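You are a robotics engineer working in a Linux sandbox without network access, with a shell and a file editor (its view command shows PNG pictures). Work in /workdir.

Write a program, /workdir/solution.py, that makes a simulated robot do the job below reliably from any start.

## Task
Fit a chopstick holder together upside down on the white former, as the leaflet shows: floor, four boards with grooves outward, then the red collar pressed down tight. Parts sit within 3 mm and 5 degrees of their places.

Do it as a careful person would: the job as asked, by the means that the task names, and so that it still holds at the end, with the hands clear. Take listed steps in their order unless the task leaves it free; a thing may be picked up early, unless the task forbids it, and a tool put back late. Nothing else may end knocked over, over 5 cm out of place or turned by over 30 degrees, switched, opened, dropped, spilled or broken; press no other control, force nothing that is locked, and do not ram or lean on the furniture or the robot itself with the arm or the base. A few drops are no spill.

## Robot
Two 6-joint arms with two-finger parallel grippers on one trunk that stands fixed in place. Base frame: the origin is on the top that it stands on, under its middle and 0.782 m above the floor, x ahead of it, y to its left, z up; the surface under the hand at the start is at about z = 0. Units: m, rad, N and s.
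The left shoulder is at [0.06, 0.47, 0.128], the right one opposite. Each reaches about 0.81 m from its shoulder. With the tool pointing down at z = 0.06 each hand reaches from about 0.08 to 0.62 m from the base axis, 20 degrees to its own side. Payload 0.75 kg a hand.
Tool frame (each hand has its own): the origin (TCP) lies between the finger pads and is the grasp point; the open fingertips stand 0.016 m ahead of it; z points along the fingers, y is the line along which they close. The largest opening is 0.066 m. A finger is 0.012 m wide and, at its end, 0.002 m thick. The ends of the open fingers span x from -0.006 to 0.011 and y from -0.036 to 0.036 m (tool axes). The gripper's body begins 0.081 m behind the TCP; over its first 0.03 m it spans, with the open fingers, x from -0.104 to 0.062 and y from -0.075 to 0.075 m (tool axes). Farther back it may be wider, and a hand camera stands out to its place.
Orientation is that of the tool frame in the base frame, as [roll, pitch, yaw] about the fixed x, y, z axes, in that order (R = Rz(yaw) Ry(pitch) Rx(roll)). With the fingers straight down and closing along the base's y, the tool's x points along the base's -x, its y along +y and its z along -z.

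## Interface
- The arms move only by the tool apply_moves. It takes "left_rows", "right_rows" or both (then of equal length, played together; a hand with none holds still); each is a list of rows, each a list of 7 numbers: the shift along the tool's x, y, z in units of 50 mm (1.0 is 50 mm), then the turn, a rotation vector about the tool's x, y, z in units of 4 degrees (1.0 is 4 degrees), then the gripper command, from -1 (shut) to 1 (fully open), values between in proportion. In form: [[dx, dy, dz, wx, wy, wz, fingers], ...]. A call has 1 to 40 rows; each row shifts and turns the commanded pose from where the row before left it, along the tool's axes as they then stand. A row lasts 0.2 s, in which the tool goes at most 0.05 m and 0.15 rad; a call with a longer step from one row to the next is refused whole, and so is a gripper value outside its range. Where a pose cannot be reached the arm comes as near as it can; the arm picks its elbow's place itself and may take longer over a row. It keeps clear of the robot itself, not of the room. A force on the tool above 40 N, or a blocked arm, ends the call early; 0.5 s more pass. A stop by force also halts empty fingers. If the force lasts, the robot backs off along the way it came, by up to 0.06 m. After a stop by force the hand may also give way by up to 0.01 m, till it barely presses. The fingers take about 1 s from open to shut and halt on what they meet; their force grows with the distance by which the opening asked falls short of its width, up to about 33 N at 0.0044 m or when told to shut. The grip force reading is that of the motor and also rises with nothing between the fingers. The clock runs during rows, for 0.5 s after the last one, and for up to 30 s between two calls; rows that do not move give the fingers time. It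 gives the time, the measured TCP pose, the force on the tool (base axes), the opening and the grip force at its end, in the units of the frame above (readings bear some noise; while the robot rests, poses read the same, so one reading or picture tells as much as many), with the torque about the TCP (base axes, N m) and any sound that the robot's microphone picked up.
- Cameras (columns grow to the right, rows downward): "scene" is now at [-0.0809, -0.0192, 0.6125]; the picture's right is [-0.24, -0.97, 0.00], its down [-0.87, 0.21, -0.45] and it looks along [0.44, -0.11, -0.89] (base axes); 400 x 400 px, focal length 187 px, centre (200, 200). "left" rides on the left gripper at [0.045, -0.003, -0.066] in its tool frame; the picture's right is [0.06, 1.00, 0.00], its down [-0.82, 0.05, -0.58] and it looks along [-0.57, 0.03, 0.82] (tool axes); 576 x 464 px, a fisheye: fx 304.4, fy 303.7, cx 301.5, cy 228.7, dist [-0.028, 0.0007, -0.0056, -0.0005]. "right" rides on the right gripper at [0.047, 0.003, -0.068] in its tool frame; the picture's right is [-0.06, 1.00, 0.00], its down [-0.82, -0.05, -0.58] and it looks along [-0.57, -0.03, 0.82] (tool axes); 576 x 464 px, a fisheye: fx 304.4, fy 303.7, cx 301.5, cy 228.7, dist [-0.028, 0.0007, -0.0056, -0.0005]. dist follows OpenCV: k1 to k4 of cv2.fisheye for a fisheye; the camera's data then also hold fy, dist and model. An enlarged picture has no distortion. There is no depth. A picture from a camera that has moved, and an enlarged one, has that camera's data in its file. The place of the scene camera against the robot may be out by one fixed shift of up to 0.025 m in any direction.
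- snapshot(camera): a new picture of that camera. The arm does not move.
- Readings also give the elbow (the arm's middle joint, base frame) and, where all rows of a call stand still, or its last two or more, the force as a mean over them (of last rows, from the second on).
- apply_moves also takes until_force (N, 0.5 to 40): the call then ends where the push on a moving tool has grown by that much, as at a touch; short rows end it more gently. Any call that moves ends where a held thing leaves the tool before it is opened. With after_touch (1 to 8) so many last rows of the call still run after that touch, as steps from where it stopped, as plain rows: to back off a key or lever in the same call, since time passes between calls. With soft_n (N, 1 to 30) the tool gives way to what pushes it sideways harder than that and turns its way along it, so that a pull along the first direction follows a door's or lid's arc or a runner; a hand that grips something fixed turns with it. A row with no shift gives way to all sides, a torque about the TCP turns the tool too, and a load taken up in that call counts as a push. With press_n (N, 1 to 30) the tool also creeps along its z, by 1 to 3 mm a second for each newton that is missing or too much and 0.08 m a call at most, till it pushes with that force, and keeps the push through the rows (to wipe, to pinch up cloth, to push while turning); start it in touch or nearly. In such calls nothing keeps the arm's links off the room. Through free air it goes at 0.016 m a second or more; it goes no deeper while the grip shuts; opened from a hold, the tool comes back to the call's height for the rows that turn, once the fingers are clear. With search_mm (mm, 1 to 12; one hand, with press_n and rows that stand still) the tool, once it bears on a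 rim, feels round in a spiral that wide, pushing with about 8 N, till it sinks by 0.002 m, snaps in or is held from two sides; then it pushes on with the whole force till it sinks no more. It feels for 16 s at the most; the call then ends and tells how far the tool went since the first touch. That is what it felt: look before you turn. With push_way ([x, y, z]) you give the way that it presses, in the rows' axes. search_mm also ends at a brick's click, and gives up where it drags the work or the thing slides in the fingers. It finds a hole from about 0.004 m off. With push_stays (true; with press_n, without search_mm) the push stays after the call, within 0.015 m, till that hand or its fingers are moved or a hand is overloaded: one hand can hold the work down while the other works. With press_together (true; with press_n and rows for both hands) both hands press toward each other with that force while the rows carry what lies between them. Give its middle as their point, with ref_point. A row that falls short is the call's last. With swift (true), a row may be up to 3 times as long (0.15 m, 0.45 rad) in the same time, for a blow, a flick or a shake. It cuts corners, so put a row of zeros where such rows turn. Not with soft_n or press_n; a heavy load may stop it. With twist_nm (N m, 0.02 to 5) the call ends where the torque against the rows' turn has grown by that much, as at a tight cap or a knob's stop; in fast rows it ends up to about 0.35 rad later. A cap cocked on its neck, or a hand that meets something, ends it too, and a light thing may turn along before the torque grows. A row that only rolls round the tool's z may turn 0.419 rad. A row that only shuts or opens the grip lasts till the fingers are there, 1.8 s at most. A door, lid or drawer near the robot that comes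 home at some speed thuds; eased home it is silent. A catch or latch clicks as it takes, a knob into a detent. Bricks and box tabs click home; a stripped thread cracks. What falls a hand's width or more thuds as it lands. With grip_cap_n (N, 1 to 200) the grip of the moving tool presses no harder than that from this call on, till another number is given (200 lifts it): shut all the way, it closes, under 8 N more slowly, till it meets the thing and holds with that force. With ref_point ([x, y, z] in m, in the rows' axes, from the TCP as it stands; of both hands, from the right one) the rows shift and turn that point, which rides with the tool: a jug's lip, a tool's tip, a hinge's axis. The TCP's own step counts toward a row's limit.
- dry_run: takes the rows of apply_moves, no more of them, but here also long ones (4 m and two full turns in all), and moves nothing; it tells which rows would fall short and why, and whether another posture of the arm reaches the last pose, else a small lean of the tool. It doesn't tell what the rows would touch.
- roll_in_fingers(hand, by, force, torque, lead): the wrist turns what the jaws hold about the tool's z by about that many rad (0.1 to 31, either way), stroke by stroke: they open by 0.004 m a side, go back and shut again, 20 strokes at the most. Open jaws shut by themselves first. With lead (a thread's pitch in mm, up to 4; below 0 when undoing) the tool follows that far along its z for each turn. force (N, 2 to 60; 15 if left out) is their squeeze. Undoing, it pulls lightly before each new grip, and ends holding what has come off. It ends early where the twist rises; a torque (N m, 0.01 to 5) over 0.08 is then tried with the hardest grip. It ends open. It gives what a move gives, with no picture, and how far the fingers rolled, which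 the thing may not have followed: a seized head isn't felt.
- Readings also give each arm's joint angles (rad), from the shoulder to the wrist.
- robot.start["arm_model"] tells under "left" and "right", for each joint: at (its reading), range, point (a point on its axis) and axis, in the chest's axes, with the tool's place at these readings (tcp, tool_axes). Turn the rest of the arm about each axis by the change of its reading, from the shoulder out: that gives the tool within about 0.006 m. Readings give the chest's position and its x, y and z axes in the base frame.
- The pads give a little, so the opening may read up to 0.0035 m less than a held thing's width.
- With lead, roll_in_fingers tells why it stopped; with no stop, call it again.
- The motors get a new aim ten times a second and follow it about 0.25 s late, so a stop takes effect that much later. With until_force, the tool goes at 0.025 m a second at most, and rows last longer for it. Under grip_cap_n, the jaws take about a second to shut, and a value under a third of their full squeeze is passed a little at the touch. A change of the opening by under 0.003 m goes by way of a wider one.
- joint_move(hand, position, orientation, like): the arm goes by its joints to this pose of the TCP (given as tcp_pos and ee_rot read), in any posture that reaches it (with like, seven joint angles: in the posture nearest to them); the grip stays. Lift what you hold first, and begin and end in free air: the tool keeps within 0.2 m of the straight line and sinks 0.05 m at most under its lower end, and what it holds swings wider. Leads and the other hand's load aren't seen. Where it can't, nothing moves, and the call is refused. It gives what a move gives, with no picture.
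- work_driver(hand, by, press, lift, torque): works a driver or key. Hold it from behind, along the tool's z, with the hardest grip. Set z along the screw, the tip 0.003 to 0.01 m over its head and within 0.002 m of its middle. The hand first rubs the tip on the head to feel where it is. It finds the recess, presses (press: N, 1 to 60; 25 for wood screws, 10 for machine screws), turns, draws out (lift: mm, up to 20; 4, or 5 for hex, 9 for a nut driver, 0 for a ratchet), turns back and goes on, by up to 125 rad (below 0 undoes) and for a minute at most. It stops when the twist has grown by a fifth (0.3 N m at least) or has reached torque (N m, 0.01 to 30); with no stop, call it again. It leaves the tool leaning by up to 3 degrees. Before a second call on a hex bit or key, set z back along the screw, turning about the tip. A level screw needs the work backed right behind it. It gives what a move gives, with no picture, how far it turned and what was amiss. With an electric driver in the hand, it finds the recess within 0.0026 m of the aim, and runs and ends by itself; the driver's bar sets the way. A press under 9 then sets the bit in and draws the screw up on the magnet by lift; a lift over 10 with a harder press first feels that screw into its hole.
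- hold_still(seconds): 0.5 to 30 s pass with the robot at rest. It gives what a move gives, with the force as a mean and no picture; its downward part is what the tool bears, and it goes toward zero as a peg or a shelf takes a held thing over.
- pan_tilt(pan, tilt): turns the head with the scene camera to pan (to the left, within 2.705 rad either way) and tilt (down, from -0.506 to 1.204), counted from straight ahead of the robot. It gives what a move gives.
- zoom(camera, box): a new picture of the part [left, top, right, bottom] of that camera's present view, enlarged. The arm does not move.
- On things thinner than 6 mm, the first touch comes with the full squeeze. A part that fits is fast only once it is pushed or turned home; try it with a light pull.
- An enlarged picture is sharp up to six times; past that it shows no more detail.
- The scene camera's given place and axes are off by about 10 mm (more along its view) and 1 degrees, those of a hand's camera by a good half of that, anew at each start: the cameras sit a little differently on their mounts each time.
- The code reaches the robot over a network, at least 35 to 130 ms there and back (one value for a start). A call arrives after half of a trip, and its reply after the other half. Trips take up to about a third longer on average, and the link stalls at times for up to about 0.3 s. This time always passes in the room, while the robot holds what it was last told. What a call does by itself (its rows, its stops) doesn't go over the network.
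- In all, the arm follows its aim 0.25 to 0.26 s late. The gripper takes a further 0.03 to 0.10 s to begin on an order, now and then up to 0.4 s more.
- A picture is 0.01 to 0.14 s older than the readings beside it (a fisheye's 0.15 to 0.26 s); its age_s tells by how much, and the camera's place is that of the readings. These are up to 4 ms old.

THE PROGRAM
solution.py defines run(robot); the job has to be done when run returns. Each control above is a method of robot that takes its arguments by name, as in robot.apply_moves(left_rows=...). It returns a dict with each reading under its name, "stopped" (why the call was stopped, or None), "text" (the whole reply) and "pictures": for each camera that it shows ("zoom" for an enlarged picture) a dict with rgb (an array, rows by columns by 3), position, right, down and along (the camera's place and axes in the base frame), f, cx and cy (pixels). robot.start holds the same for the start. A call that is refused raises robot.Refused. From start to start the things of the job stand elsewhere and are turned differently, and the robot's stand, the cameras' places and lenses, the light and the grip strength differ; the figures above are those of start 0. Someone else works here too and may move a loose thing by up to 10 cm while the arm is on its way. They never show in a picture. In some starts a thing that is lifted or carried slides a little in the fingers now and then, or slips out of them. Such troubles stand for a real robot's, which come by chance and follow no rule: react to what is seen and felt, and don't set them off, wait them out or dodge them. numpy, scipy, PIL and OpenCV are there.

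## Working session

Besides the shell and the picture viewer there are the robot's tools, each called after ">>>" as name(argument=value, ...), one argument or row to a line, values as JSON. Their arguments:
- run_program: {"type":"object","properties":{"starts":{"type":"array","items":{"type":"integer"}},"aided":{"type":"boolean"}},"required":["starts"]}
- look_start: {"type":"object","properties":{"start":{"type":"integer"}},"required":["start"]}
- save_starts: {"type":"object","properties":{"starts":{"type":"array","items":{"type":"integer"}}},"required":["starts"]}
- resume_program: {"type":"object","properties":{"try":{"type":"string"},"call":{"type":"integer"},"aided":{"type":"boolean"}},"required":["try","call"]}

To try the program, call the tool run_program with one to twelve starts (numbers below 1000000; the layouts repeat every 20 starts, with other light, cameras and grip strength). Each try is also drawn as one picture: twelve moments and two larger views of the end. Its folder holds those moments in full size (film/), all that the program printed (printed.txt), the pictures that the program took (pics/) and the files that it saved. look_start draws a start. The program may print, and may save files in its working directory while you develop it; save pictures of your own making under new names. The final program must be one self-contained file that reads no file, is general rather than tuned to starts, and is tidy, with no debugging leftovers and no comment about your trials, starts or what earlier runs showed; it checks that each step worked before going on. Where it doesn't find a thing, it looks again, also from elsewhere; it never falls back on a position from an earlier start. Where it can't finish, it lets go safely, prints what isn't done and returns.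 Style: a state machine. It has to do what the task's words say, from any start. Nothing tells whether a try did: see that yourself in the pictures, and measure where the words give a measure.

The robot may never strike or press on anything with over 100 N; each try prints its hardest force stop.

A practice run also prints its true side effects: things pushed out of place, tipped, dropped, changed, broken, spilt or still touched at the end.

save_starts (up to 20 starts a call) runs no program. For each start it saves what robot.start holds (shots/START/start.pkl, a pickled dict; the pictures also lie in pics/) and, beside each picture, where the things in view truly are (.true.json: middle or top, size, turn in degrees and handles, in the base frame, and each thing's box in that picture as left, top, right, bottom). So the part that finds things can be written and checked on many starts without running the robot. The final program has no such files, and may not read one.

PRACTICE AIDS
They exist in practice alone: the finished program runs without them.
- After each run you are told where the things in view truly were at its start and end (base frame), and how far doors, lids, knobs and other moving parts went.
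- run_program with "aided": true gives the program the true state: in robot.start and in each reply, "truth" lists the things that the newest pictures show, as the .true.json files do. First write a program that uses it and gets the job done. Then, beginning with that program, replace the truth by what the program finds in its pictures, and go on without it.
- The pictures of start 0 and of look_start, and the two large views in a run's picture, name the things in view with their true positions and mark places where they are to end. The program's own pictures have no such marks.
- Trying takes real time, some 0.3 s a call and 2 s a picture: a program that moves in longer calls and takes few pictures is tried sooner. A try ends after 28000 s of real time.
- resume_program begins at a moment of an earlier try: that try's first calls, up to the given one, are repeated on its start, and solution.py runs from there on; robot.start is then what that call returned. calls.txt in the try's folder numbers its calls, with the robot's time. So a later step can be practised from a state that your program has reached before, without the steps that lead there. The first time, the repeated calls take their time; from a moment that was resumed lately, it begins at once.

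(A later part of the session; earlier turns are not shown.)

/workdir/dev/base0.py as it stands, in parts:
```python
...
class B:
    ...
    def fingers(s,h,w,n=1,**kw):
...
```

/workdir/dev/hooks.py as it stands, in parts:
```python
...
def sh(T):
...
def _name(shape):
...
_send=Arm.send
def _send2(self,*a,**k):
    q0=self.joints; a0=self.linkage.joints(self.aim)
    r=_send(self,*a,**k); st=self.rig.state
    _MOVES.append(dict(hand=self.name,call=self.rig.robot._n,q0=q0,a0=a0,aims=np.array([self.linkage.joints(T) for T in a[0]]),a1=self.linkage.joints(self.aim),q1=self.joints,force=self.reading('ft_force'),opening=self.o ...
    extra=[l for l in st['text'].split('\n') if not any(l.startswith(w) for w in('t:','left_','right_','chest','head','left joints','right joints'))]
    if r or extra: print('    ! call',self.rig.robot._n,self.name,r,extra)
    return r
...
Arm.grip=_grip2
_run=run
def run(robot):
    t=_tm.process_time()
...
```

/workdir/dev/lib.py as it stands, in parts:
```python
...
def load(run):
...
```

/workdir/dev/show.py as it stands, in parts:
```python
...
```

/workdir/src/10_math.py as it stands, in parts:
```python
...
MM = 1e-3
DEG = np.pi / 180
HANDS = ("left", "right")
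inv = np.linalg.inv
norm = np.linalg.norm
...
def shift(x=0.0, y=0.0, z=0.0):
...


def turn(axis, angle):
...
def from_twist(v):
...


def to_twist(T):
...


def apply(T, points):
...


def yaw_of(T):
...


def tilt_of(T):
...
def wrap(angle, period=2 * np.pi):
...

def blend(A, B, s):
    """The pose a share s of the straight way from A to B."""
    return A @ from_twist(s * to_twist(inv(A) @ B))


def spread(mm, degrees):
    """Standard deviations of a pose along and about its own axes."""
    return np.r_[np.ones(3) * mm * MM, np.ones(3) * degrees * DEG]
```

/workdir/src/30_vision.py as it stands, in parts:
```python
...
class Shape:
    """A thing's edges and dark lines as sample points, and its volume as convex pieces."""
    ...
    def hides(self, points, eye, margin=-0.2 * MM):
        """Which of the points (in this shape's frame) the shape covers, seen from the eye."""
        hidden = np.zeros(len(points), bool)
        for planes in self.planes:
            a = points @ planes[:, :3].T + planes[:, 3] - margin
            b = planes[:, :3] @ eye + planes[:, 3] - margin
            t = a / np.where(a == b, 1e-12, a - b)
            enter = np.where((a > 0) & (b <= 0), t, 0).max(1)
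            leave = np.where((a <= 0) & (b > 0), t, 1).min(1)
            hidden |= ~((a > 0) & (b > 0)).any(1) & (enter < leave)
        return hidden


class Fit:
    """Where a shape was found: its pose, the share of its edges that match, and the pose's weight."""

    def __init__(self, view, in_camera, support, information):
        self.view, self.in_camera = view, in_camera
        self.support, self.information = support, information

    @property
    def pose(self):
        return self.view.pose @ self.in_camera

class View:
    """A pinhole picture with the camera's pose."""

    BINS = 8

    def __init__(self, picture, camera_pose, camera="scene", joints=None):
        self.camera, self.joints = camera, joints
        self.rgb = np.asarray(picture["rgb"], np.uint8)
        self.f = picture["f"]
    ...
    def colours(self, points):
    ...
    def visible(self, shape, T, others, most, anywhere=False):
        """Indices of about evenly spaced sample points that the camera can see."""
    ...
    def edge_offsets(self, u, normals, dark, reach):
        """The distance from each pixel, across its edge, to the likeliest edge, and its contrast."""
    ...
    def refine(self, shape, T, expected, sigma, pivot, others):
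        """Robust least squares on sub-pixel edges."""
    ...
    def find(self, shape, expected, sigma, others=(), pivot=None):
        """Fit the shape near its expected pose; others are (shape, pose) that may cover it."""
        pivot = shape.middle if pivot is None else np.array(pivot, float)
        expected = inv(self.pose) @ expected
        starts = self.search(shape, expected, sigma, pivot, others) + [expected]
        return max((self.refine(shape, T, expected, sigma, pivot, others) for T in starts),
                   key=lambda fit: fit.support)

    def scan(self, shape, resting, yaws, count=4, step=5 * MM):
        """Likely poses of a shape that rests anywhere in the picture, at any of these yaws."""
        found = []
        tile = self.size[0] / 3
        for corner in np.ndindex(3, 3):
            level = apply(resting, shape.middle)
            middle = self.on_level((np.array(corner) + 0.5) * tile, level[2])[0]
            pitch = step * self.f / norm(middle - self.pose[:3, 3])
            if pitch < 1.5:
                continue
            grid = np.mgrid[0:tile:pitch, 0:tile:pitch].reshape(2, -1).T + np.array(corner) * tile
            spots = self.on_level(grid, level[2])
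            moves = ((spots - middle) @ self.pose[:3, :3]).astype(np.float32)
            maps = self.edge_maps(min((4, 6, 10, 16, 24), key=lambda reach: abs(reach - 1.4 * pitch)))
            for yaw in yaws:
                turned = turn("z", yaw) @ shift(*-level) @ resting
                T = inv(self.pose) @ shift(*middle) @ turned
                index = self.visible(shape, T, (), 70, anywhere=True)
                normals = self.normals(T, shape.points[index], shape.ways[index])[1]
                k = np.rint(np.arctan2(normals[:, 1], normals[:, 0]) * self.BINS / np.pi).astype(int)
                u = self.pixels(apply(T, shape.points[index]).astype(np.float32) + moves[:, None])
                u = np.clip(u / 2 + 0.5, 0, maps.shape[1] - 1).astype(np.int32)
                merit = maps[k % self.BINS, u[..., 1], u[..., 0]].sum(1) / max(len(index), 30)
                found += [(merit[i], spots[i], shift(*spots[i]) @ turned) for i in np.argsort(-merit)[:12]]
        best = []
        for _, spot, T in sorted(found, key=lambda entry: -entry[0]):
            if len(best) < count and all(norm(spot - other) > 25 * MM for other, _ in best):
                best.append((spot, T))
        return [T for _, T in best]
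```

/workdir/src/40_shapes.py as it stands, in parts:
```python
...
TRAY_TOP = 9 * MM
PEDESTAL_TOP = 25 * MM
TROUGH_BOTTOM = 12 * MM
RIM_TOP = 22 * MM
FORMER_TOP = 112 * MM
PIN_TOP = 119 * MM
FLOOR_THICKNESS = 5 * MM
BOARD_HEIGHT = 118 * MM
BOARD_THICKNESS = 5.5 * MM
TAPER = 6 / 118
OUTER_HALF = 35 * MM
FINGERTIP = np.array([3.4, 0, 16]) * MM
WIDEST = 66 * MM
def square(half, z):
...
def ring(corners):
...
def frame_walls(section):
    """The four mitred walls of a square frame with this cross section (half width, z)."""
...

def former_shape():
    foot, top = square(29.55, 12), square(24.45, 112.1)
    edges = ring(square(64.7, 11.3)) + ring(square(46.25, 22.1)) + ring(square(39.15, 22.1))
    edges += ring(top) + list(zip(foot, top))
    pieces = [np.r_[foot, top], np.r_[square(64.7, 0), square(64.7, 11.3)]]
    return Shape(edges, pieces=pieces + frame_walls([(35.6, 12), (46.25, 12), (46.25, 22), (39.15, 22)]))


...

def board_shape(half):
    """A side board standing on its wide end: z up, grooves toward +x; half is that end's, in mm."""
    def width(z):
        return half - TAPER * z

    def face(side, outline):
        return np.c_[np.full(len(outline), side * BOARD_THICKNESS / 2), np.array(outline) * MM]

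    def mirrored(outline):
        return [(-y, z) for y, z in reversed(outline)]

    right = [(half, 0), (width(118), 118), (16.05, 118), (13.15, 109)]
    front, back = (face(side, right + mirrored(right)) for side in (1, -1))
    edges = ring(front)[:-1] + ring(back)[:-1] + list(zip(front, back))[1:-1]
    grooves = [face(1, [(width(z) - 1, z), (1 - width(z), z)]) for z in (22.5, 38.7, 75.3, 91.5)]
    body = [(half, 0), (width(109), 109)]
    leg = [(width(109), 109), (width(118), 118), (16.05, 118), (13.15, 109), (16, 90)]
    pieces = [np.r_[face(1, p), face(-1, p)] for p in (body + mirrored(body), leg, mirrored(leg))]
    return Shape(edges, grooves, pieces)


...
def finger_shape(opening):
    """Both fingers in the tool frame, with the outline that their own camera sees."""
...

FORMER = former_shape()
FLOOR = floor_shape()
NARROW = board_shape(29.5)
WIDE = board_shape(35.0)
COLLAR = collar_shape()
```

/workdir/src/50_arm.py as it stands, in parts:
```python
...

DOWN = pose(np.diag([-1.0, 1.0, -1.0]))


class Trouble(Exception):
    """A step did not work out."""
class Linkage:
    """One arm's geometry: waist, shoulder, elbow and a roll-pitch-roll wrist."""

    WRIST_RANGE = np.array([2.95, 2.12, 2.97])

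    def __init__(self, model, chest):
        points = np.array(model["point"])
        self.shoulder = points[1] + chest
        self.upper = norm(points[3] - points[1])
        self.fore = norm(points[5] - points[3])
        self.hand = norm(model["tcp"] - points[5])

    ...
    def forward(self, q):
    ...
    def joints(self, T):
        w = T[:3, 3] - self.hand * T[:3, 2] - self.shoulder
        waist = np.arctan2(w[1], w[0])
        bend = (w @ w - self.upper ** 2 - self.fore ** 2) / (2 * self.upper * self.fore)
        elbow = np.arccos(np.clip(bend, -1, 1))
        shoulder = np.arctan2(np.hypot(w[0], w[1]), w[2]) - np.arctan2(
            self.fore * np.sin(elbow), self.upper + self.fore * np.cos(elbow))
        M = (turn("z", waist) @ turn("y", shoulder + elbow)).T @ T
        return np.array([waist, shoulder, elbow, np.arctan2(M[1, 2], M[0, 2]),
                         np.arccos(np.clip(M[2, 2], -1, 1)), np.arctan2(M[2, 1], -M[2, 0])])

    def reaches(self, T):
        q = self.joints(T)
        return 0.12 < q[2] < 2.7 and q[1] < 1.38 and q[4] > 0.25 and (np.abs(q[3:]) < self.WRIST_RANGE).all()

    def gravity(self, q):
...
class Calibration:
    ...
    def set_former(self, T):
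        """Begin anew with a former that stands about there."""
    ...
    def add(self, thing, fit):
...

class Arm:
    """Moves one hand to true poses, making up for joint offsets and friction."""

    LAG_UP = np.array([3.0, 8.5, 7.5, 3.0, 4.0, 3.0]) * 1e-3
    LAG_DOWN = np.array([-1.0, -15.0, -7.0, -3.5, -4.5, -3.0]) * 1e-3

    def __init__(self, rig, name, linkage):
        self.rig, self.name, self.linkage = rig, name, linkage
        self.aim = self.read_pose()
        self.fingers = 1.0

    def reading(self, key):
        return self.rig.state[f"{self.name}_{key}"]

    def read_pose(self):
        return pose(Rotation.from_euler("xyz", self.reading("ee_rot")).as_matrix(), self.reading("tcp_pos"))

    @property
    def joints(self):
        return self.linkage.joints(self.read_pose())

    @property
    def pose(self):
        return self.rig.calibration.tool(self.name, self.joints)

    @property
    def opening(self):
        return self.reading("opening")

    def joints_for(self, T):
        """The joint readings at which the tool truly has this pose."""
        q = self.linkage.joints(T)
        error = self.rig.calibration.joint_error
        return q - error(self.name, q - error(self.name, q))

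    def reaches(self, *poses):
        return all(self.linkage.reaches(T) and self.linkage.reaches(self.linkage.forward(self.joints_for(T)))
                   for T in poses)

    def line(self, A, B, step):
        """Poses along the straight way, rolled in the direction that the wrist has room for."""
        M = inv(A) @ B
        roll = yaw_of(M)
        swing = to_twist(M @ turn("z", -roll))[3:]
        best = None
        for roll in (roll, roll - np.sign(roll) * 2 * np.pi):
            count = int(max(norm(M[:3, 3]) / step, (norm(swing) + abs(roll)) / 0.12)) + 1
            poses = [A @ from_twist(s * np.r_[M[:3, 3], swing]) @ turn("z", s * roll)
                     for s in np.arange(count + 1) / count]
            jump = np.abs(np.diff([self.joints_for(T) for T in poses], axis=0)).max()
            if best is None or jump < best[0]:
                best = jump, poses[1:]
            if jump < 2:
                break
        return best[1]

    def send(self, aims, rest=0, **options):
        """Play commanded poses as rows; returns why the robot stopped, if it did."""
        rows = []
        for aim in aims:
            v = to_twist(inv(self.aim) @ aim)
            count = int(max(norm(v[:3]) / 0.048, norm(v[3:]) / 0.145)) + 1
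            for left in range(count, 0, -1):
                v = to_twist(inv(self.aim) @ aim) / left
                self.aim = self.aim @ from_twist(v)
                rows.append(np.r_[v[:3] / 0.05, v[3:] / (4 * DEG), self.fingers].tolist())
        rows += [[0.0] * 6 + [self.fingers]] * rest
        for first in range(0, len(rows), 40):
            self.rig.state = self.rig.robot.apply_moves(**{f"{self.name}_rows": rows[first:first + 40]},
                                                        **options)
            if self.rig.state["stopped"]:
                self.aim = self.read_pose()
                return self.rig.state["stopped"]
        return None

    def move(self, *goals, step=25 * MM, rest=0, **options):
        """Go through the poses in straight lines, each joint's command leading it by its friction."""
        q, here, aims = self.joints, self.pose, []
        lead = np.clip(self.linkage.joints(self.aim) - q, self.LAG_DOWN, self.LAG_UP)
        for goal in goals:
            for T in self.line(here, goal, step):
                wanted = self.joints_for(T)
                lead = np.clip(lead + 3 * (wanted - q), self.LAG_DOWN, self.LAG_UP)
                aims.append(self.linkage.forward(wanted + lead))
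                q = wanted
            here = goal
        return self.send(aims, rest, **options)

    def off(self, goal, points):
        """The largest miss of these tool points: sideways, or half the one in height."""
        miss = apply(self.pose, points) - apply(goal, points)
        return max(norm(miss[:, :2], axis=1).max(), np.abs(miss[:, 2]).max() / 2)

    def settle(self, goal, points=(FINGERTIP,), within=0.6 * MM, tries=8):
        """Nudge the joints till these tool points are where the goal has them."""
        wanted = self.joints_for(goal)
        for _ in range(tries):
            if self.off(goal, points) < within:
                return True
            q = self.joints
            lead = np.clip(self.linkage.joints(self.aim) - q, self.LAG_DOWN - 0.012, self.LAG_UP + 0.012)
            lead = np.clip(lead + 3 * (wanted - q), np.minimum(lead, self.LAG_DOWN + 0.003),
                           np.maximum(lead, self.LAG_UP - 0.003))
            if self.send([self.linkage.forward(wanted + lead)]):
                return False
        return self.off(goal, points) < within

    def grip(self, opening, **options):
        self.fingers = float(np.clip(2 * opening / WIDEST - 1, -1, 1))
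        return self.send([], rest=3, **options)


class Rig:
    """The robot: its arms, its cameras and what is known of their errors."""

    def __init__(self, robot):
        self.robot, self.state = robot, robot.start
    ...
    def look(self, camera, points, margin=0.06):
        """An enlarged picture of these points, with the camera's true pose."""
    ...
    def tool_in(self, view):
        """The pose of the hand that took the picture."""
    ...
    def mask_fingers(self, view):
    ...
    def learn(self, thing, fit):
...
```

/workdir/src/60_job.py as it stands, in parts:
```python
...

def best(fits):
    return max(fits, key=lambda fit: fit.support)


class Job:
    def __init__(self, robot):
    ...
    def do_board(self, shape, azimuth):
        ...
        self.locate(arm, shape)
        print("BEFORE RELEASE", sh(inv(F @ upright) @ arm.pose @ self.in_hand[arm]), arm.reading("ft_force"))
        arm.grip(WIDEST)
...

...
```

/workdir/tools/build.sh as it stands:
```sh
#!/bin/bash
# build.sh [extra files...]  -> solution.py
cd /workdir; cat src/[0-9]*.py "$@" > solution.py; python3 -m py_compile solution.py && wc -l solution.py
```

>>> run_program(
  starts=[1,2],
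  aided=true,
)

```text
start 1: the program ran to its end; ended at 583 s after 445 calls; force stops 0; side effects: none; picture: runs/011_start1/film.png
truly, at the start (base frame, m): narrow side board middle [0.257, 0.096, 0.068], turned -89.0 degrees; narrow side board middle [0.357, -0.314, 0.068], turned -86.0 degrees; wide side board middle [0.417, 0.098, 0.068], turned -89.0 degrees; wide side board middle [0.337, 0.097, 0.068], turned -89.0 degrees; floor piece middle [0.284, 0.001, 0.028], turned -89.0 degrees; clamping collar middle [0.26, -0.42, 0.018], turned -93.0 degrees; gluing former middle [0.325, -0.15, 0.06], turned -90.0 degrees; rough wooden holder middle [0.285, 0.27, 0.032], turned -160.0 degrees; rough wooden holder middle [0.37, 0.29, 0.032], turned -162.0 degrees; parts board middle [0.333, 0.052, 0.014], turned -89.0 degrees; holder leaflet middle [0.594, -0.076, 0.133], turned -86.0 degrees; rough wooden holder middle [0.455, 0.315, 0.032], turned -157.0 degrees; parts board middle [0.276, -0.355, 0.014], turned -86.0 degrees; rough wooden holder middle [0.58, 0.25, 0.059], turned -62.0 degrees; rough wooden holder middle [0.525, -0.381, 0.059], turned -82.0 degrees; rough wooden holder middle [0.35, 0.44, 0.032], turned -110.0 degrees
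truly, at the end (base frame, m): narrow side board middle [0.325, -0.121, 0.073], turned 180.0 degrees; narrow side board middle [0.325, -0.179, 0.073], turned 0.0 degrees; wide side board middle [0.354, -0.15, 0.073], turned 90.0 degrees; wide side board middle [0.296, -0.15, 0.073], turned -90.0 degrees; floor piece middle [0.325, -0.15, 0.116], turned -90.0 degrees; clamping collar middle [0.325, -0.15, 0.07], turned -90.0 degrees; rough wooden holder middle [0.35, 0.44, 0.032], turned -110.0 degrees; grinder switch middle [0.448, -0.596, 0.068], slid to -0.0 (shut 0.0, open 0.012); rough wooden holder middle [0.285, 0.27, 0.032], turned -160.0 degrees; speed dial middle [0.339, -0.618, 0.025], turned to 90.0 degrees (shut 0.0, open 180.0); rough wooden holder middle [0.37, 0.29, 0.032], turned -162.0 degrees; angle grinder middle [0.414, -0.587, 0.034], turned -4.0 degrees; hand brush middle [0.32, 0.63, 0.039], turned -82.0 degrees; parts board middle [0.276, -0.355, 0.014], turned -86.0 degrees; rough wooden holder middle [0.455, 0.315, 0.032], turned -157.0 degrees; mounted sanding disc middle [0.535, -0.522, 0.05], turned -4.0 degrees
truly, parts that move: grinder switch slides from 0 (shut) to 12 (open) mm: -0 at the start, -0 to -0 on the way, -0 at the end; sanding pad turns from 0 (shut) to 360 (open) degrees: -0 at the start, -0 to -0 on the way, -0 at the end; speed dial turns from 0 (shut) to 180 (open) degrees: 90 at the start, 90 to 90 on the way, 90 at the end

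start 2: the program crashed; ended at 219 s after 147 calls; force stops 0; side effects: none; picture: runs/011_start2/film.png
truly, at the start (base frame, m): narrow side board middle [0.23, 0.092, 0.068], turned -84.0 degrees; narrow side board middle [0.385, -0.34, 0.068], turned -92.0 degrees; wide side board middle [0.389, 0.108, 0.068], turned -84.0 degrees; wide side board middle [0.31, 0.1, 0.068], turned -84.0 degrees; floor piece middle [0.265, 0.0, 0.028], turned -84.0 degrees; clamping collar middle [0.238, -0.398, 0.018], turned 82.0 degrees; gluing former middle [0.325, -0.15, 0.06], turned -90.0 degrees; rough wooden holder middle [0.285, 0.27, 0.032], turned -160.0 degrees; rough wooden holder middle [0.37, 0.29, 0.032], turned -162.0 degrees; parts board middle [0.31, 0.055, 0.014], turned -84.0 degrees; rough wooden holder middle [0.455, 0.315, 0.032], turned -157.0 degrees; holder leaflet middle [0.601, -0.072, 0.133], turned -83.0 degrees; parts board middle [0.3, -0.372, 0.014], turned -92.0 degrees; rough wooden holder middle [0.58, 0.25, 0.059], turned -62.0 degrees; rough wooden holder middle [0.35, 0.44, 0.032], turned -110.0 degrees; rough wooden holder middle [0.525, -0.381, 0.059], turned -82.0 degrees
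truly, at the end (base frame, m): narrow side board middle [0.327, -0.18, 0.073], turned 0.0 degrees; narrow side board middle [0.385, -0.34, 0.068], turned -92.0 degrees; wide side board middle [0.39, 0.108, 0.068], turned -85.0 degrees; wide side board middle [0.31, 0.1, 0.068], turned -85.0 degrees; floor piece middle [0.325, -0.15, 0.116], turned -90.0 degrees; clamping collar middle [0.238, -0.398, 0.018], turned 82.0 degrees; rough wooden holder middle [0.35, 0.44, 0.032], turned -110.0 degrees; grinder switch middle [0.448, -0.596, 0.068], slid to -0.0 (shut 0.0, open 0.012); rough wooden holder middle [0.285, 0.27, 0.032], turned -160.0 degrees; speed dial middle [0.339, -0.618, 0.025], turned to 90.0 degrees (shut 0.0, open 180.0); rough wooden holder middle [0.37, 0.29, 0.032], turned -162.0 degrees; angle grinder middle [0.414, -0.587, 0.034], turned -4.0 degrees; parts board middle [0.3, -0.372, 0.014], turned -92.0 degrees; hand brush middle [0.32, 0.63, 0.039], turned -82.0 degrees; rough wooden holder middle [0.455, 0.315, 0.032], turned -157.0 degrees; mounted sanding disc middle [0.535, -0.522, 0.05], turned -4.0 degrees
truly, parts that move: grinder switch slides from 0 (shut) to 12 (open) mm: -0 at the start, -0 to -0 on the way, -0 at the end; sanding pad turns from 0 (shut) to 360 (open) degrees: -0 at the start, -0 to -0 on the way, -0 at the end; speed dial turns from 0 (shut) to 180 (open) degrees: 90 at the start, 90 to 90 on the way, 90 at the end
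Traceback (most recent call last):
  File "solution.py", line 1124, in run
    try: _run(robot)
         ~~~~^^^^^^^
  File "solution.py", line 1070, in run
    job.do_board(NARROW, 90 * DEG)
    ~~~~~~~~~~~~^^^^^^^^^^^^^^^^^^
  File "solution.py", line 956, in do_board
    T = self.survey(shape)[0]
        ~~~~~~~~~~~~~~~~~~^^^
IndexError: list index out of range
```

```bash
cd /workdir && for s in 1 2; do echo == $s; grep -E 'RESULT|BEFORE|nudge|way|!|TROUBLE|found|cpu' runs/011_start$s/out.txt | cut -c1-150; done; sed -n '/place collar/,$p' runs/011_start1/out.txt | grep -E 'COLLAR|held|grip'; grep -E 'scene (NARROW|WIDE)' runs/011_start2/out.txt | tail -16
```

```text
== 1
found ['[282.5 0.5 25.7 | -0.2 -0.3 1.2]']
RESULT [-0.0 0.4 -0.4 | -0.1 -0.2 -1.7]
found ['[257.3 95.8 7.5 | 0.6 0.0 -178.7]', '[361.2 -315.9 8.2 | 0.7 -0.6 -175.2]']
BEFORE RELEASE [-0.8 1.3 1.4 | 0.1 0.1 -0.2] [2.0, -0.1, 1.3]
RESULT 0 0.92 [-0.1 0.5 0.0 | 0.1 -0.1 -1.7]
RESULT 1 0.88 [0.1 0.7 -0.6 | -0.1 3.0 -0.1]
nudge
RESULT 0 0.82 [-0.1 0.5 -0.4 | 0.6 0.6 -1.2]
RESULT 1 0.89 [-0.0 0.7 -0.1 | -0.1 0.3 -0.1]
found ['[257.3 95.9 7.6 | 0.6 0.2 -178.7]']
BEFORE RELEASE [0.2 0.6 0.7 | 0.2 0.1 -0.1] [2.2, 2.7, 1.4]
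RESULT 0 0.80 [0.0 0.4 0.7 | -0.1 0.7 -1.0]
RESULT 1 0.91 [0.0 0.6 0.2 | -0.2 0.2 -0.0]
RESULT 2 0.87 [0.1 0.7 -0.2 | -0.0 3.1 -0.1]
nudge
RESULT 0 0.84 [-0.1 0.4 1.2 | -0.3 -0.1 -0.1]
RESULT 1 0.91 [0.0 0.6 0.3 | -0.1 -0.3 -0.0]
RESULT 2 0.86 [-0.0 0.3 -0.0 | -0.1 0.4 -0.1]
found ['[337.5 97.6 8.2 | 0.7 0.2 -178.6]', '[418.0 99.5 8.3 | 1.0 0.4 -178.4]']
BEFORE RELEASE [0.2 -0.7 1.4 | -0.3 0.5 0.1] [1.0, 1.4, 4.7]
RESULT 0 0.84 [-0.3 0.6 0.9 | -0.4 0.1 -0.2]
RESULT 1 0.92 [0.0 0.9 0.2 | -0.1 -0.3 -0.0]
RESULT 2 0.88 [0.1 -0.4 0.1 | -0.0 0.4 -0.3]
RESULT 3 0.88 [0.2 -1.2 0.1 | 0.2 3.1 -0.1]
nudge
RESULT 0 0.74 [0.5 1.4 2.1 | -0.3 -0.7 -0.3]
RESULT 1 0.90 [0.1 1.6 0.0 | -0.3 0.0 0.1]
RESULT 2 0.82 [0.0 -1.1 -0.6 | 0.2 3.3 -0.2]
RESULT 3 0.88 [-0.0 -0.3 0.3 | 0.0 -0.6 0.1]
found ['[418.1 99.8 8.4 | 1.1 0.3 -178.5]']
BEFORE RELEASE [0.8 1.3 2.1 | 0.3 -0.2 -0.1] [0.1, -1.0, 9.2]
RESULT 0 0.91 [0.0 -0.0 -2.0 | 0.8 -0.2 -0.3]
RESULT 1 0.90 [0.0 -0.7 0.4 | 0.1 0.2 -0.3]
RESULT 2 0.89 [0.0 1.2 0.0 | -0.2 0.1 -0.2]
RESULT 3 0.87 [0.2 -0.4 0.4 | -0.0 3.8 0.1]
RESULT 4 0.89 [0.1 0.7 0.7 | 0.0 6.3 0.0]
nudge
RESULT 0 0.90 [-0.1 0.1 -0.9 | -0.2 -0.3 -0.0]
RESULT 1 0.87 [0.0 0.5 0.0 | -0.0 0.4 -0.1]
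RESULT 2 0.88 [0.0 0.1 0.3 | 0.0 0.3 -0.2]
RESULT 3 0.91 [0.1 -0.6 0.4 | 0.1 3.1 0.1]
RESULT 4 0.87 [0.1 0.5 0.7 | -0.1 0.2 -0.0]
found ['[261.6 -422.0 10.2 | -0.1 -0.0 87.6]']
way (-4, 133, 9) force [2.6, 4.7, 0.3]
way (-3.5, 126, 4) force [3.4, 3.5, 0.3]
way (-2, 120, 0) force [-0.2, -0.7, 0.9]
way (0, 105, 0) force [0.9, 0.6, 1.5]
way (0, 80, 0) force [0.8, 1.0, 0.0]
way (0, 70, 0) force [0.7, 0.8, 0.5]
way (0, 64, 0) force [1.1, -0.2, 1.1]
way (0, 58, 0) force [0.0, 0.1, 5.6]
way (0, 50, 0) force [-7.4, -6.9, 13.4]
RESULT 0 0.77 [-1.2 1.1 5.0 | 0.0 0.2 -0.0]
RESULT 1 0.91 [-0.1 1.0 -0.2 | -0.2 -0.5 -0.0]
RESULT 2 0.89 [0.0 -0.8 0.1 | 0.2 0.6 -0.1]
RESULT 3 0.91 [-0.0 -0.9 0.4 | 0.1 -0.5 -0.0]
RESULT 4 0.89 [-0.0 0.8 0.1 | -0.1 0.7 -0.1]
RESULT 5 0.94 [-0.8 0.6 -0.4 | -0.4 2.6 -0.1]
cpu 45 s, 128 pictures
== 2
found ['[261.9 -2.2 25.8 | 0.1 0.2 5.6]']
RESULT [0.5 0.4 -0.2 | 0.0 -0.1 -0.5]
found ['[229.3 91.0 7.7 | -0.0 0.3 -174.4]']
BEFORE RELEASE [0.4 0.3 -0.1 | -0.2 -0.8 -0.0] [1.3, 0.1, 9.4]
RESULT 0 0.97 [0.3 1.2 0.6 | 0.3 0.8 -0.3]
RESULT 1 0.86 [0.1 1.5 -0.6 | -0.4 3.0 -0.1]
nudge
RESULT 0 0.84 [0.0 1.3 -0.4 | 0.3 1.4 -0.1]
RESULT 1 0.85 [0.0 2.0 -0.5 | -0.5 0.2 -0.1]
found []
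cpu 18 s, 48 pictures
    . pic 107 right COLLAR sup 0.82 d [-0.1 -0.1 0.0 | -0.1 -0.1 0.0]
held in former [-2.3 -2.5 152.9 | -0.2 0.3 -90.2]
    . pic 108 right COLLAR sup 0.85 d [0.0 -0.5 0.0 | -0.0 0.1 -0.0]
held in former [-7.5 5.4 145.7 | 0.1 -14.5 -89.6]
    . pic 109 right COLLAR sup 0.86 d [-0.1 -0.7 -0.3 | -0.1 0.0 0.1]
held in former [1.9 -1.9 132.4 | -0.0 -13.9 -89.4]
    . pic 111 right COLLAR sup 0.86 d [-0.1 -0.8 -0.3 | -0.0 0.1 -0.0]
held in former [1.8 -2.8 125.8 | 0.2 -6.1 -89.7]
    . pic 113 right COLLAR sup 0.84 d [0.1 -0.3 -0.2 | 0.1 0.0 -0.1]
held in former [-0.3 -0.6 118.5 | 0.1 0.5 -90.0]
    . pic 115 right COLLAR sup 0.81 d [0.3 -0.7 -0.0 | 0.1 0.2 0.1]
held in former [-1.3 -0.8 104.1 | 0.0 0.3 -89.9]
    . pic 117 right COLLAR sup 0.93 d [-0.3 -0.4 0.1 | 0.0 0.4 -0.3]
held in former [-0.8 0.2 78.1 | 0.8 0.3 -90.2]
    . pic 119 right COLLAR sup 0.93 d [-0.1 -0.6 0.2 | -0.1 0.0 0.1]
held in former [-0.5 0.6 70.6 | 0.2 0.3 -90.3]
    . pic 121 right COLLAR sup 0.94 d [-0.0 -0.1 -0.0 | 0.3 0.1 -0.4]
held in former [0.3 0.2 64.0 | 0.5 -0.1 -90.6]
    . pic 123 right COLLAR sup 0.95 d [0.0 -0.6 0.8 | 0.0 0.9 -0.1]
held in former [0.4 0.1 60.3 | 1.3 0.8 -90.4]
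    . pic 125 right COLLAR sup 0.90 d [-0.1 -0.4 2.4 | 0.2 2.3 0.1]
held in former [0.5 0.1 58.9 | 2.8 1.8 -90.2]
    # grip right 45.1 F 0.1 moved [0.2 0.6 8.2 | -0.8 0.6 -0.1] call 440
    # grip right 66.0 F 0.1 moved [-0.2 -0.3 -0.8 | 0.1 -0.1 0.1] call 442
    . pic 127 right COLLAR sup 0.94 d [-0.8 0.6 -0.4 | -0.4 2.6 -0.1]
    . pic 28 scene NARROW sup 0.43 d [11.1 0.0 -0.0 | 0.0 -0.1 -3.3]
    . pic 28 scene NARROW sup 0.60 d [1.7 1.5 0.0 | 0.4 -0.5 -3.2]
    . pic 28 scene NARROW sup 0.53 d [-4.2 -0.5 0.2 | -0.0 0.0 -8.0]
    . pic 44 scene NARROW sup 0.63 d [4.8 -0.0 0.0 | -0.0 -0.4 -3.8]
    . pic 44 scene NARROW sup 0.56 d [2.9 0.1 -0.0 | -0.0 0.2 -5.4]
    . pic 44 scene NARROW sup 0.75 d [-0.8 0.0 -0.0 | -0.3 0.1 -9.1]
    . pic 45 scene NARROW sup 0.75 d [-0.3 -0.3 -0.3 | 0.1 0.0 -0.4]
    . pic 45 scene WIDE sup 0.91 d [0.2 -5.5 0.3 | -0.0 0.0 0.1]
    . pic 44 scene NARROW sup 0.47 d [-0.1 0.1 0.0 | 0.0 -0.6 -2.9]
    . pic 46 scene NARROW sup 0.59 d [2.0 0.0 0.0 | 0.0 -0.1 0.4]
    . pic 46 scene NARROW sup 0.52 d [4.0 -0.0 -0.1 | -0.0 -0.1 9.2]
    . pic 46 scene NARROW sup 0.40 d [-2.6 -0.0 0.0 | 0.0 0.1 -3.4]
    . pic 47 scene NARROW sup 0.38 d [7.8 -0.8 0.0 | -0.0 -0.1 2.8]
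    . pic 47 scene NARROW sup 0.41 d [0.8 -0.1 0.0 | -0.0 -0.3 0.3]
    . pic 47 scene NARROW sup 0.63 d [1.8 1.6 0.0 | 0.5 -0.5 -3.2]
    . pic 47 scene NARROW sup 0.47 d [2.9 -1.1 0.0 | -0.0 -0.1 2.3]
```

```bash
cd /workdir && python3 dev/show.py 011_start2 "[46,47]" 2 560 && cp /tmp/m.png /tmp/a.png && python3 dev/show.py 011_start1 "[110,127]" 2 560 && python3 - <<'EOF'
import cv2,numpy as np
cv2.imwrite('/tmp/m.png',np.vstack([cv2.imread('/tmp/a.png'),cv2.imread('/tmp/m.png')]))
EOF
```

```text
(no output)
```

View /tmp/m.png

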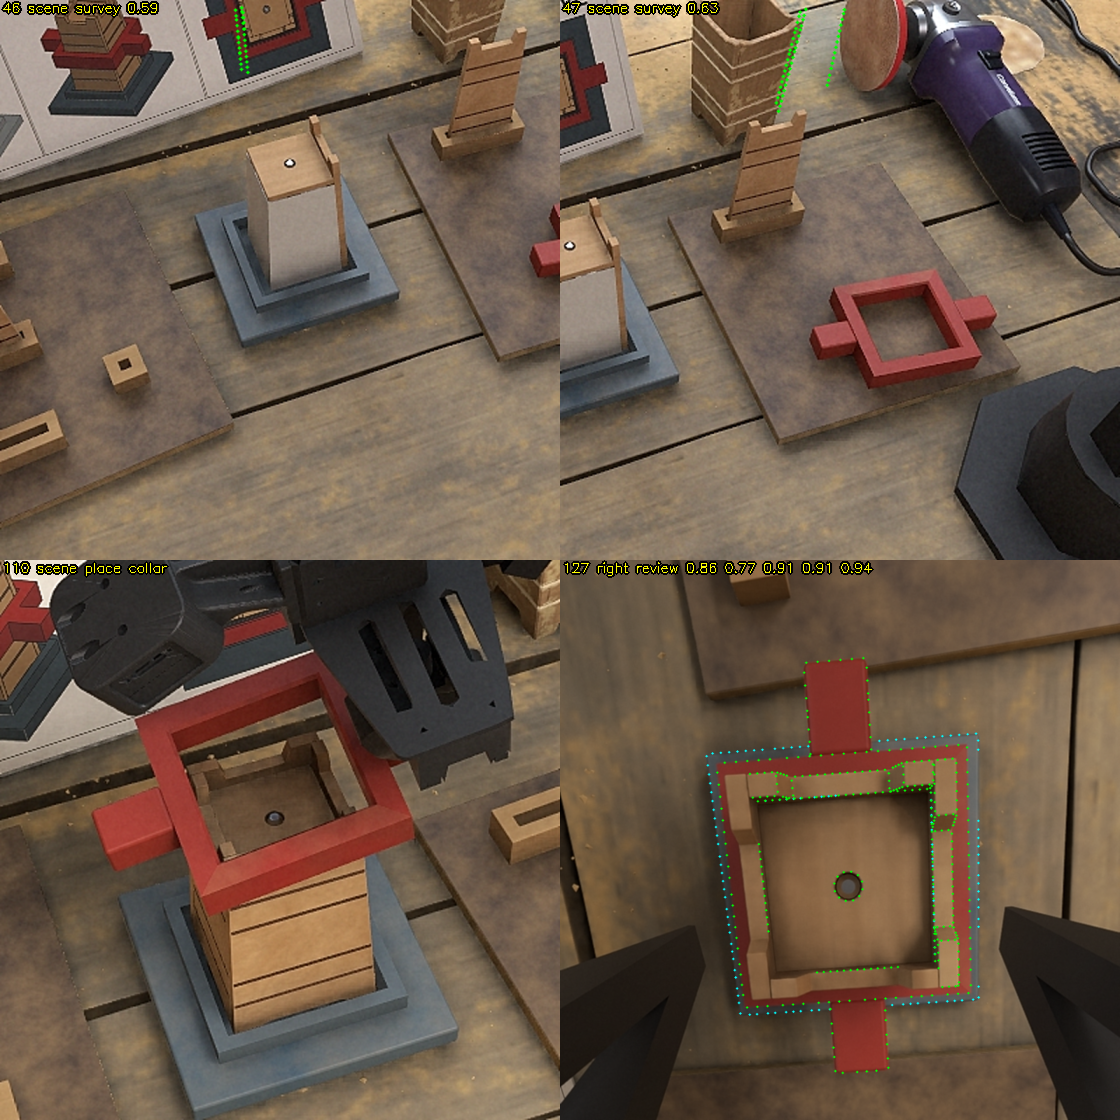

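```bash
cd /workdir
grep -h -i -E "short|commanded" runs/00[2-7]*/printed.txt | cut -c1-330 | sort | uniq | head -6; python3 dev/reach.py 2>&1 | tail -6; cd dev; python3 -c "
import pickle,numpy as np
d=pickle.load(open('/workdir/shots/0/start.pkl','rb'))
print(d['arm_model']['right']['range'])
print([pickle.load(open(f'/workdir/shots/{s}/start.pkl','rb'))['head pan, tilt'] for s in range(20)])"
```

```text
{'shoulder': array([0.06, 0.47, 0.13]), 'upper': np.float64(0.3059287989058892), 'fore': np.float64(0.3000032833153664), 'hand': np.float64(0.19972566184644375)} {'shoulder': array([ 0.06, -0.47,  0.13]), 'upper': np.float64(0.30590184700325035), 'fore': np.float64(0.30001274972907405), 'hand': np.float64(0.19972546157162838)}
[-102.83    0.24   73.36   59.43   45.73   38.46] [-57.76  45.56 132.63  99.11  84.37  81.45]
120 [-79.63  17.06 114.72 124.53  21.1   44.09] [ 67.9   32.05  55.82   9.48  84.76 127.64] [0.12 0.16 0.22]
135 [-87.    20.88 109.23  96.15  36.46  59.45] [ 67.13  34.57  51.89  11.11  88.98 112.37] [0.08 0.13 0.22]
150 [-91.82  26.7  100.35  80.99  52.    63.22] [66.75 37.57 47.09 11.94 93.83 97.71] [0.05 0.09 0.22]
165 [-94.15  33.79  88.82  70.57  66.86  64.12] [66.77 40.92 41.57 12.03 99.06 83.51] [0.03 0.05 0.22]
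[[-3.05433, 3.05433], [-1.81514, 1.22173], [0.0, 0.0], [0.03491, 3.10669], [-3.05433, 3.05433], [-1.8326, 2.19911], [-3.05433, 3.05433]]
[[-0.239, 1.1], [-0.337, 0.986], [-0.356, 1.011], [-0.14, 1.103], [-0.304, 0.911], [-0.29, 0.962], [-0.096, 1.124], [-0.133, 1.094], [-0.202, 1.072], [-0.099, 0.853], [-0.162, 1.04], [-0.283, 0.969], [-0.281, 0.897], [-0.295, 0.925], [-0.225, 0.934], [-0.211, 1.007], [-0.353, 0.988], [-0.258, 0.923], [-0.325, 0.972], [-0.353, 0.754]]
```

```bash
cd /workdir && cp src/60_job.py dev/job_draft.py && python3 - <<'EOF'
p='/workdir/src/10_math.py'; s=open(p).read()
s='''"""Fits a chopstick holder together on its former: floor, four boards, collar.

Things are found by fitting edge models to enlarged pictures. Both arms are first calibrated on the
former. The right hand puts every part in its place; the left hand passes it the boards that it
cannot reach. Class Job is the state machine.
"""
from dataclasses import dataclass
from enum import Enum, auto

'''+s
a=s.index("def blend("); b=s.index("def spread(")
s=s[:a]+'''def apart(A, B):
    return norm(A[:3, 3] - B[:3, 3])


'''+s[b:]
open(p,'w').write(s)

p='/workdir/src/30_vision.py'; s=open(p).read()
s=s.replace('''        return hidden

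''','''        return hidden

    def distance(self, points):
        """About how near the nearest of the points (in this shape's frame) comes; below 0 inside."""
        return min((points @ planes[:, :3].T + planes[:, 3]).max(1).min() for planes in self.planes)

    def gap(self, T, others):
        """The room between this shape, at this pose, and the nearest of the (shape, pose) pairs."""
        return min(min(self.distance(apply(inv(T) @ P, other.points)),
                       other.distance(apply(inv(P) @ T, self.points))) for other, P in others)

''',1)
s=s.replace('''class View:''','''def best(fits):
    return max(fits, key=lambda fit: fit.support)


class View:''',1)
s=s.replace('''        return max((self.refine(shape, T, expected, sigma, pivot, others) for T in starts),
                   key=lambda fit: fit.support)
''','''        return best(self.refine(shape, T, expected, sigma, pivot, others) for T in starts)

    def shows_lines(self, shape, T, others=()):
        """Whether the shape's dark lines are where this pose has them."""
        T = inv(self.pose) @ T
        index = self.visible(shape, T, others, 400)
        index = index[shape.dark[index]]
        if len(index) == 0:
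            return False
        u, normals, _ = self.normals(T, shape.points[index], shape.ways[index])
        offsets, contrast = self.edge_offsets(u, normals, shape.dark[index], 3)
        return np.mean((contrast > 0.08) & (np.abs(offsets) < 2)) > 0.5
''')
s=s.replace('''                normals = self.normals(T, shape.points[index], shape.ways[index])[1]
''','''                u, normals, _ = self.normals(T, shape.points[index], shape.ways[index])
                if len(index) < 12 or np.linalg.eigvalsh(np.cov(u.T))[0] < (1.3 * pitch) ** 2:
                    continue
''')
s=s.replace('''        best = []
        for _, spot, T in sorted(found, key=lambda entry: -entry[0]):
            if len(best) < count and all(norm(spot - other) > 25 * MM for other, _ in best):
                best.append((spot, T))
        return [T for _, T in best]''','''        kept = []
        for _, spot, T in sorted(found, key=lambda entry: -entry[0]):
            if len(kept) < count and all(norm(spot - other) > 25 * MM for other, _ in kept):
                kept.append((spot, T))
        return [T for _, T in kept]''')
open(p,'w').write(s)

p='/workdir/src/40_shapes.py'; s=open(p).read()
s=s.replace('''TROUGH_BOTTOM = 12 * MM
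RIM_TOP = 22 * MM
FORMER_TOP = 112 * MM
PIN_TOP = 119 * MM
FLOOR_THICKNESS = 5 * MM
BOARD_HEIGHT = 118 * MM
''','''PLATE_TOP = 14 * MM
FORMER_TOP = 114 * MM
COLLAR_HEIGHT = 18 * MM
''').replace("OUTER_HALF = 35 * MM\n","")
a=s.index("def former_shape"); b=s.index("def board_shape")
s=s[:a]+'''def circle(radius, z):
    angles = np.arange(12) * np.pi / 6
    return np.c_[radius * np.cos(angles), radius * np.sin(angles), np.full(12, z)] * MM


def block(xs, ys, zs):
    return np.array([[x, y, z] for x in xs for y in ys for z in zs]) * MM


def solid(pieces):
    """A shape that is only kept clear of, never looked for."""
    edges = [piece[[face[k - 1], face[k]]] for piece in pieces for face in ConvexHull(piece).simplices
             for k in range(3)]
    return Shape(edges, pieces=pieces, spacing=10 * MM)


def former_shape():
    foot, top, plate = square(29.55, 14), square(24.45, 114), square(64.7, 13.3)
    edges = ring(plate) + ring(square(46.25, 24)) + ring(square(39.15, 24))
    edges += ring(top) + list(zip(foot, top)) + ring(circle(2.3, 119))
    pieces = [np.r_[foot, top], np.r_[square(64.7, 0), plate]]
    return Shape(edges, pieces=pieces + frame_walls([(35.6, 14), (46.25, 14), (46.25, 24), (39.15, 24)]))


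def floor_shape():
    bottom, top = square(23.9, 0), square(23.9, 5)
    return Shape(ring(top) + ring(bottom) + ring(circle(4.2, 5)), pieces=[np.r_[bottom, top]])


'''+s[b:]
s=s.replace('''FORMER = former_shape()''','''def hand_shape(opening):
    """The whole gripper in the tool frame: fingers, their roots, rail, camera blocks and wrist."""
    half = opening / 2 / MM
    pieces = [block((-24, 21), (side * (half + 4), side * (half + 36)), (-81, -47)) for side in (1, -1)]
    pieces += [block((-34, 34), (-104, 104), (-115, -78)), block((-106, -60), (-26, 26), (-128, -80)),
               block((30, 63), (-20, 20), (-112, -73)), block((-45, 45), (-45, 45), (-230, -115))]
    return solid(finger_shape(opening).pieces + pieces)


FORMER = former_shape()''')
s+='''RACK = solid([block((-11, 11), (-42, 42), (0, 18))])
TRUNK = solid([block((-30, 30), (-30, 30), (0, 600))])
HAND = hand_shape(WIDEST)
'''
open(p,'w').write(s)

p='/workdir/src/50_arm.py'; s=open(p).read()
s=s.replace("np.arccos(np.clip(bend, -1, 1))","np.arccos(np.clip(bend, -1, np.cos(0.08)))")
s=s.replace('''    def reaches(self, T):
        q = self.joints(T)
        return 0.12 < q[2] < 2.7 and q[1] < 1.38 and q[4] > 0.25 and (np.abs(q[3:]) < self.WRIST_RANGE).all()
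''','''    def allows(self, q):
        return 0.2 < q[2] < 2.7 and q[1] < 1.38 and q[4] > 0.3 and (np.abs(q[3:]) < self.WRIST_RANGE).all()
''').replace("WRIST_RANGE = np.array([2.95, 2.12, 2.97])","WRIST_RANGE = np.array([2.1, 2.12, 2.95])")
a=s.index("class Arm:"); b=s.index("class Rig:")
s=s[:a]+'''class Arm:
    """Moves one hand to true poses, making up for joint offsets and friction."""

    def __init__(self, rig, name, linkage):
        self.rig, self.name, self.linkage = rig, name, linkage
        self.aim = self.read_pose()
        self.fingers = WIDEST
        self.load = None
        self.lag_up = np.array([3.0, 8.5, 7.5, 3.0, 4.0, 3.0]) * 1e-3
        self.lag_down = np.array([-2.0, -15.0, -7.0, -3.5, -4.5, -3.0]) * 1e-3

    def reading(self, key):
        return self.rig.state[f"{self.name}_{key}"]

    def read_pose(self):
        return pose(Rotation.from_euler("xyz", self.reading("ee_rot")).as_matrix(), self.reading("tcp_pos"))

    @property
    def joints(self):
        return self.linkage.joints(self.read_pose())

    @property
    def pose(self):
        return self.rig.calibration.tool(self.name, self.joints)

    @property
    def opening(self):
        return self.reading("opening")

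    @property
    def load_pose(self):
        return self.pose @ self.load.in_hand

    def joints_for(self, T):
        """The joint readings at which the tool truly has this pose."""
        q = self.linkage.joints(T)
        error = self.rig.calibration.joint_error
        return q - error(self.name, q - error(self.name, q))

    def reaches(self, *poses):
        return all(self.linkage.allows(self.joints_for(T)) for T in poses)

    def line(self, A, B, step):
        """Poses along the straight way, rolled in the direction that the wrist has room for."""
        M = inv(A) @ B
        roll = yaw_of(M)
        swing = to_twist(M @ turn("z", -roll))[3:]
        ways = []
        for roll in (roll, roll - np.sign(roll) * 2 * np.pi):
            count = int(max(norm(M[:3, 3]) / step, (norm(swing) + abs(roll)) / 0.12)) + 1
            poses = [A @ from_twist(s * np.r_[M[:3, 3], swing]) @ turn("z", s * roll)
                     for s in np.arange(count + 1) / count]
            ways.append(poses[1:])
            if np.abs(np.diff([wrap(self.joints_for(T)) for T in poses], axis=0)).max() < 2:
                return ways[-1]
        return ways[0]

    def send(self, aims, rest=1, **options):
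        """Play commanded poses as rows; a stop is trouble."""
        rows, fingers = [], float(np.clip(2 * self.fingers / WIDEST - 1, -1, 1))
        for aim in aims:
            v = to_twist(inv(self.aim) @ aim)
            count = int(max(norm(v[:3]) / 0.048, norm(v[3:]) / 0.145)) + 1
            for left in range(count, 0, -1):
                v = to_twist(inv(self.aim) @ aim) / left
                self.aim = self.aim @ from_twist(v)
                rows.append(np.r_[v[:3] / 0.05, v[3:] / (4 * DEG), fingers].tolist())
        rows += [[0.0] * 6 + [fingers]] * rest
        for first in range(0, len(rows), 40):
            reply = self.rig.robot.apply_moves(**{f"{self.name}_rows": rows[first:first + 40]}, **options)
            self.rig.state = reply
            if reply["stopped"] or "commanded pose is now" in reply["text"]:
                self.aim = self.read_pose()
                raise Trouble(reply["stopped"] or f"the {self.name} arm fell short")

    def move(self, *goals, step=25 * MM, rest=1, **options):
        """Go through the poses in straight lines, each joint's command leading it by its friction."""
        q, here, aims = self.joints, self.pose, []
        lead = np.clip(self.linkage.joints(self.aim) - q, self.lag_down, self.lag_up)
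        for goal in goals:
            for T in self.line(here, goal, step):
                wanted = self.joints_for(T)
                lead = np.clip(lead + 3 * wrap(wanted - q), self.lag_down, self.lag_up)
                aims.append(self.linkage.forward(wanted + lead))
                q = wanted
            here = goal
        self.send(aims, rest, **options)
        surprise = np.clip(wrap(q - self.joints), -0.008, 0.008)
        for lag in (self.lag_up, self.lag_down):
            lag += 0.2 * surprise * (lead == lag)
        self.lag_up = np.maximum(self.lag_up, self.lag_down + 0.002)

    def off(self, goal, points):
        """The largest miss of these tool points: sideways, or half the one in height."""
        miss = apply(self.pose, points) - apply(goal, points)
        return max(norm(miss[:, :2], axis=1).max(), np.abs(miss[:, 2]).max() / 2)

    def settle(self, goal, points=(FINGERTIP,), within=0.7 * MM, tries=10):
        """Nudge the joints till these tool points are where the goal has them."""
        wanted = self.joints_for(goal)
        for tried in range(tries):
            if self.off(goal, points) < within * (1 + tried / tries):
                return
            q = self.joints
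            lead = np.clip(self.linkage.joints(self.aim) - q, self.lag_down - 0.012, self.lag_up + 0.012)
            lead = np.clip(lead + wrap(wanted - q) * (2, 4, 3, 0.5, 0.5, 0.5),
                           np.minimum(lead, self.lag_down + 0.002), np.maximum(lead, self.lag_up - 0.002))
            self.send([self.linkage.forward(wanted + lead)])

    def grip(self, opening):
        self.fingers = opening
        self.send([], rest=3)

    def raised(self, T):
        """The pose, lifted till the hand and its load pass over everything on the bench."""
        points = np.concatenate(HAND.pieces)
        if self.load:
            points = np.r_[points, apply(self.load.in_hand, self.load.shape.points)]
        return shift(z=max(0, CLEAR_HEIGHT - apply(T, points)[:, 2].min())) @ T

    def travel(self, goal):
        """Straight up, across at a safe height, straight down."""
        start = self.raised(self.pose)
        self.move(start, *map(self.raised, self.line(start, self.raised(goal), 0.04)), goal, step=0.042)
        if self.off(goal, [FINGERTIP]) > 0.02:
            raise Trouble(f"the {self.name} hand did not get there")

    def rise(self, height, step=10 * MM):
        self.move(shift(z=height) @ self.pose, step=step)

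    def holding(self, T):
        """The tool's pose that gives the load this one."""
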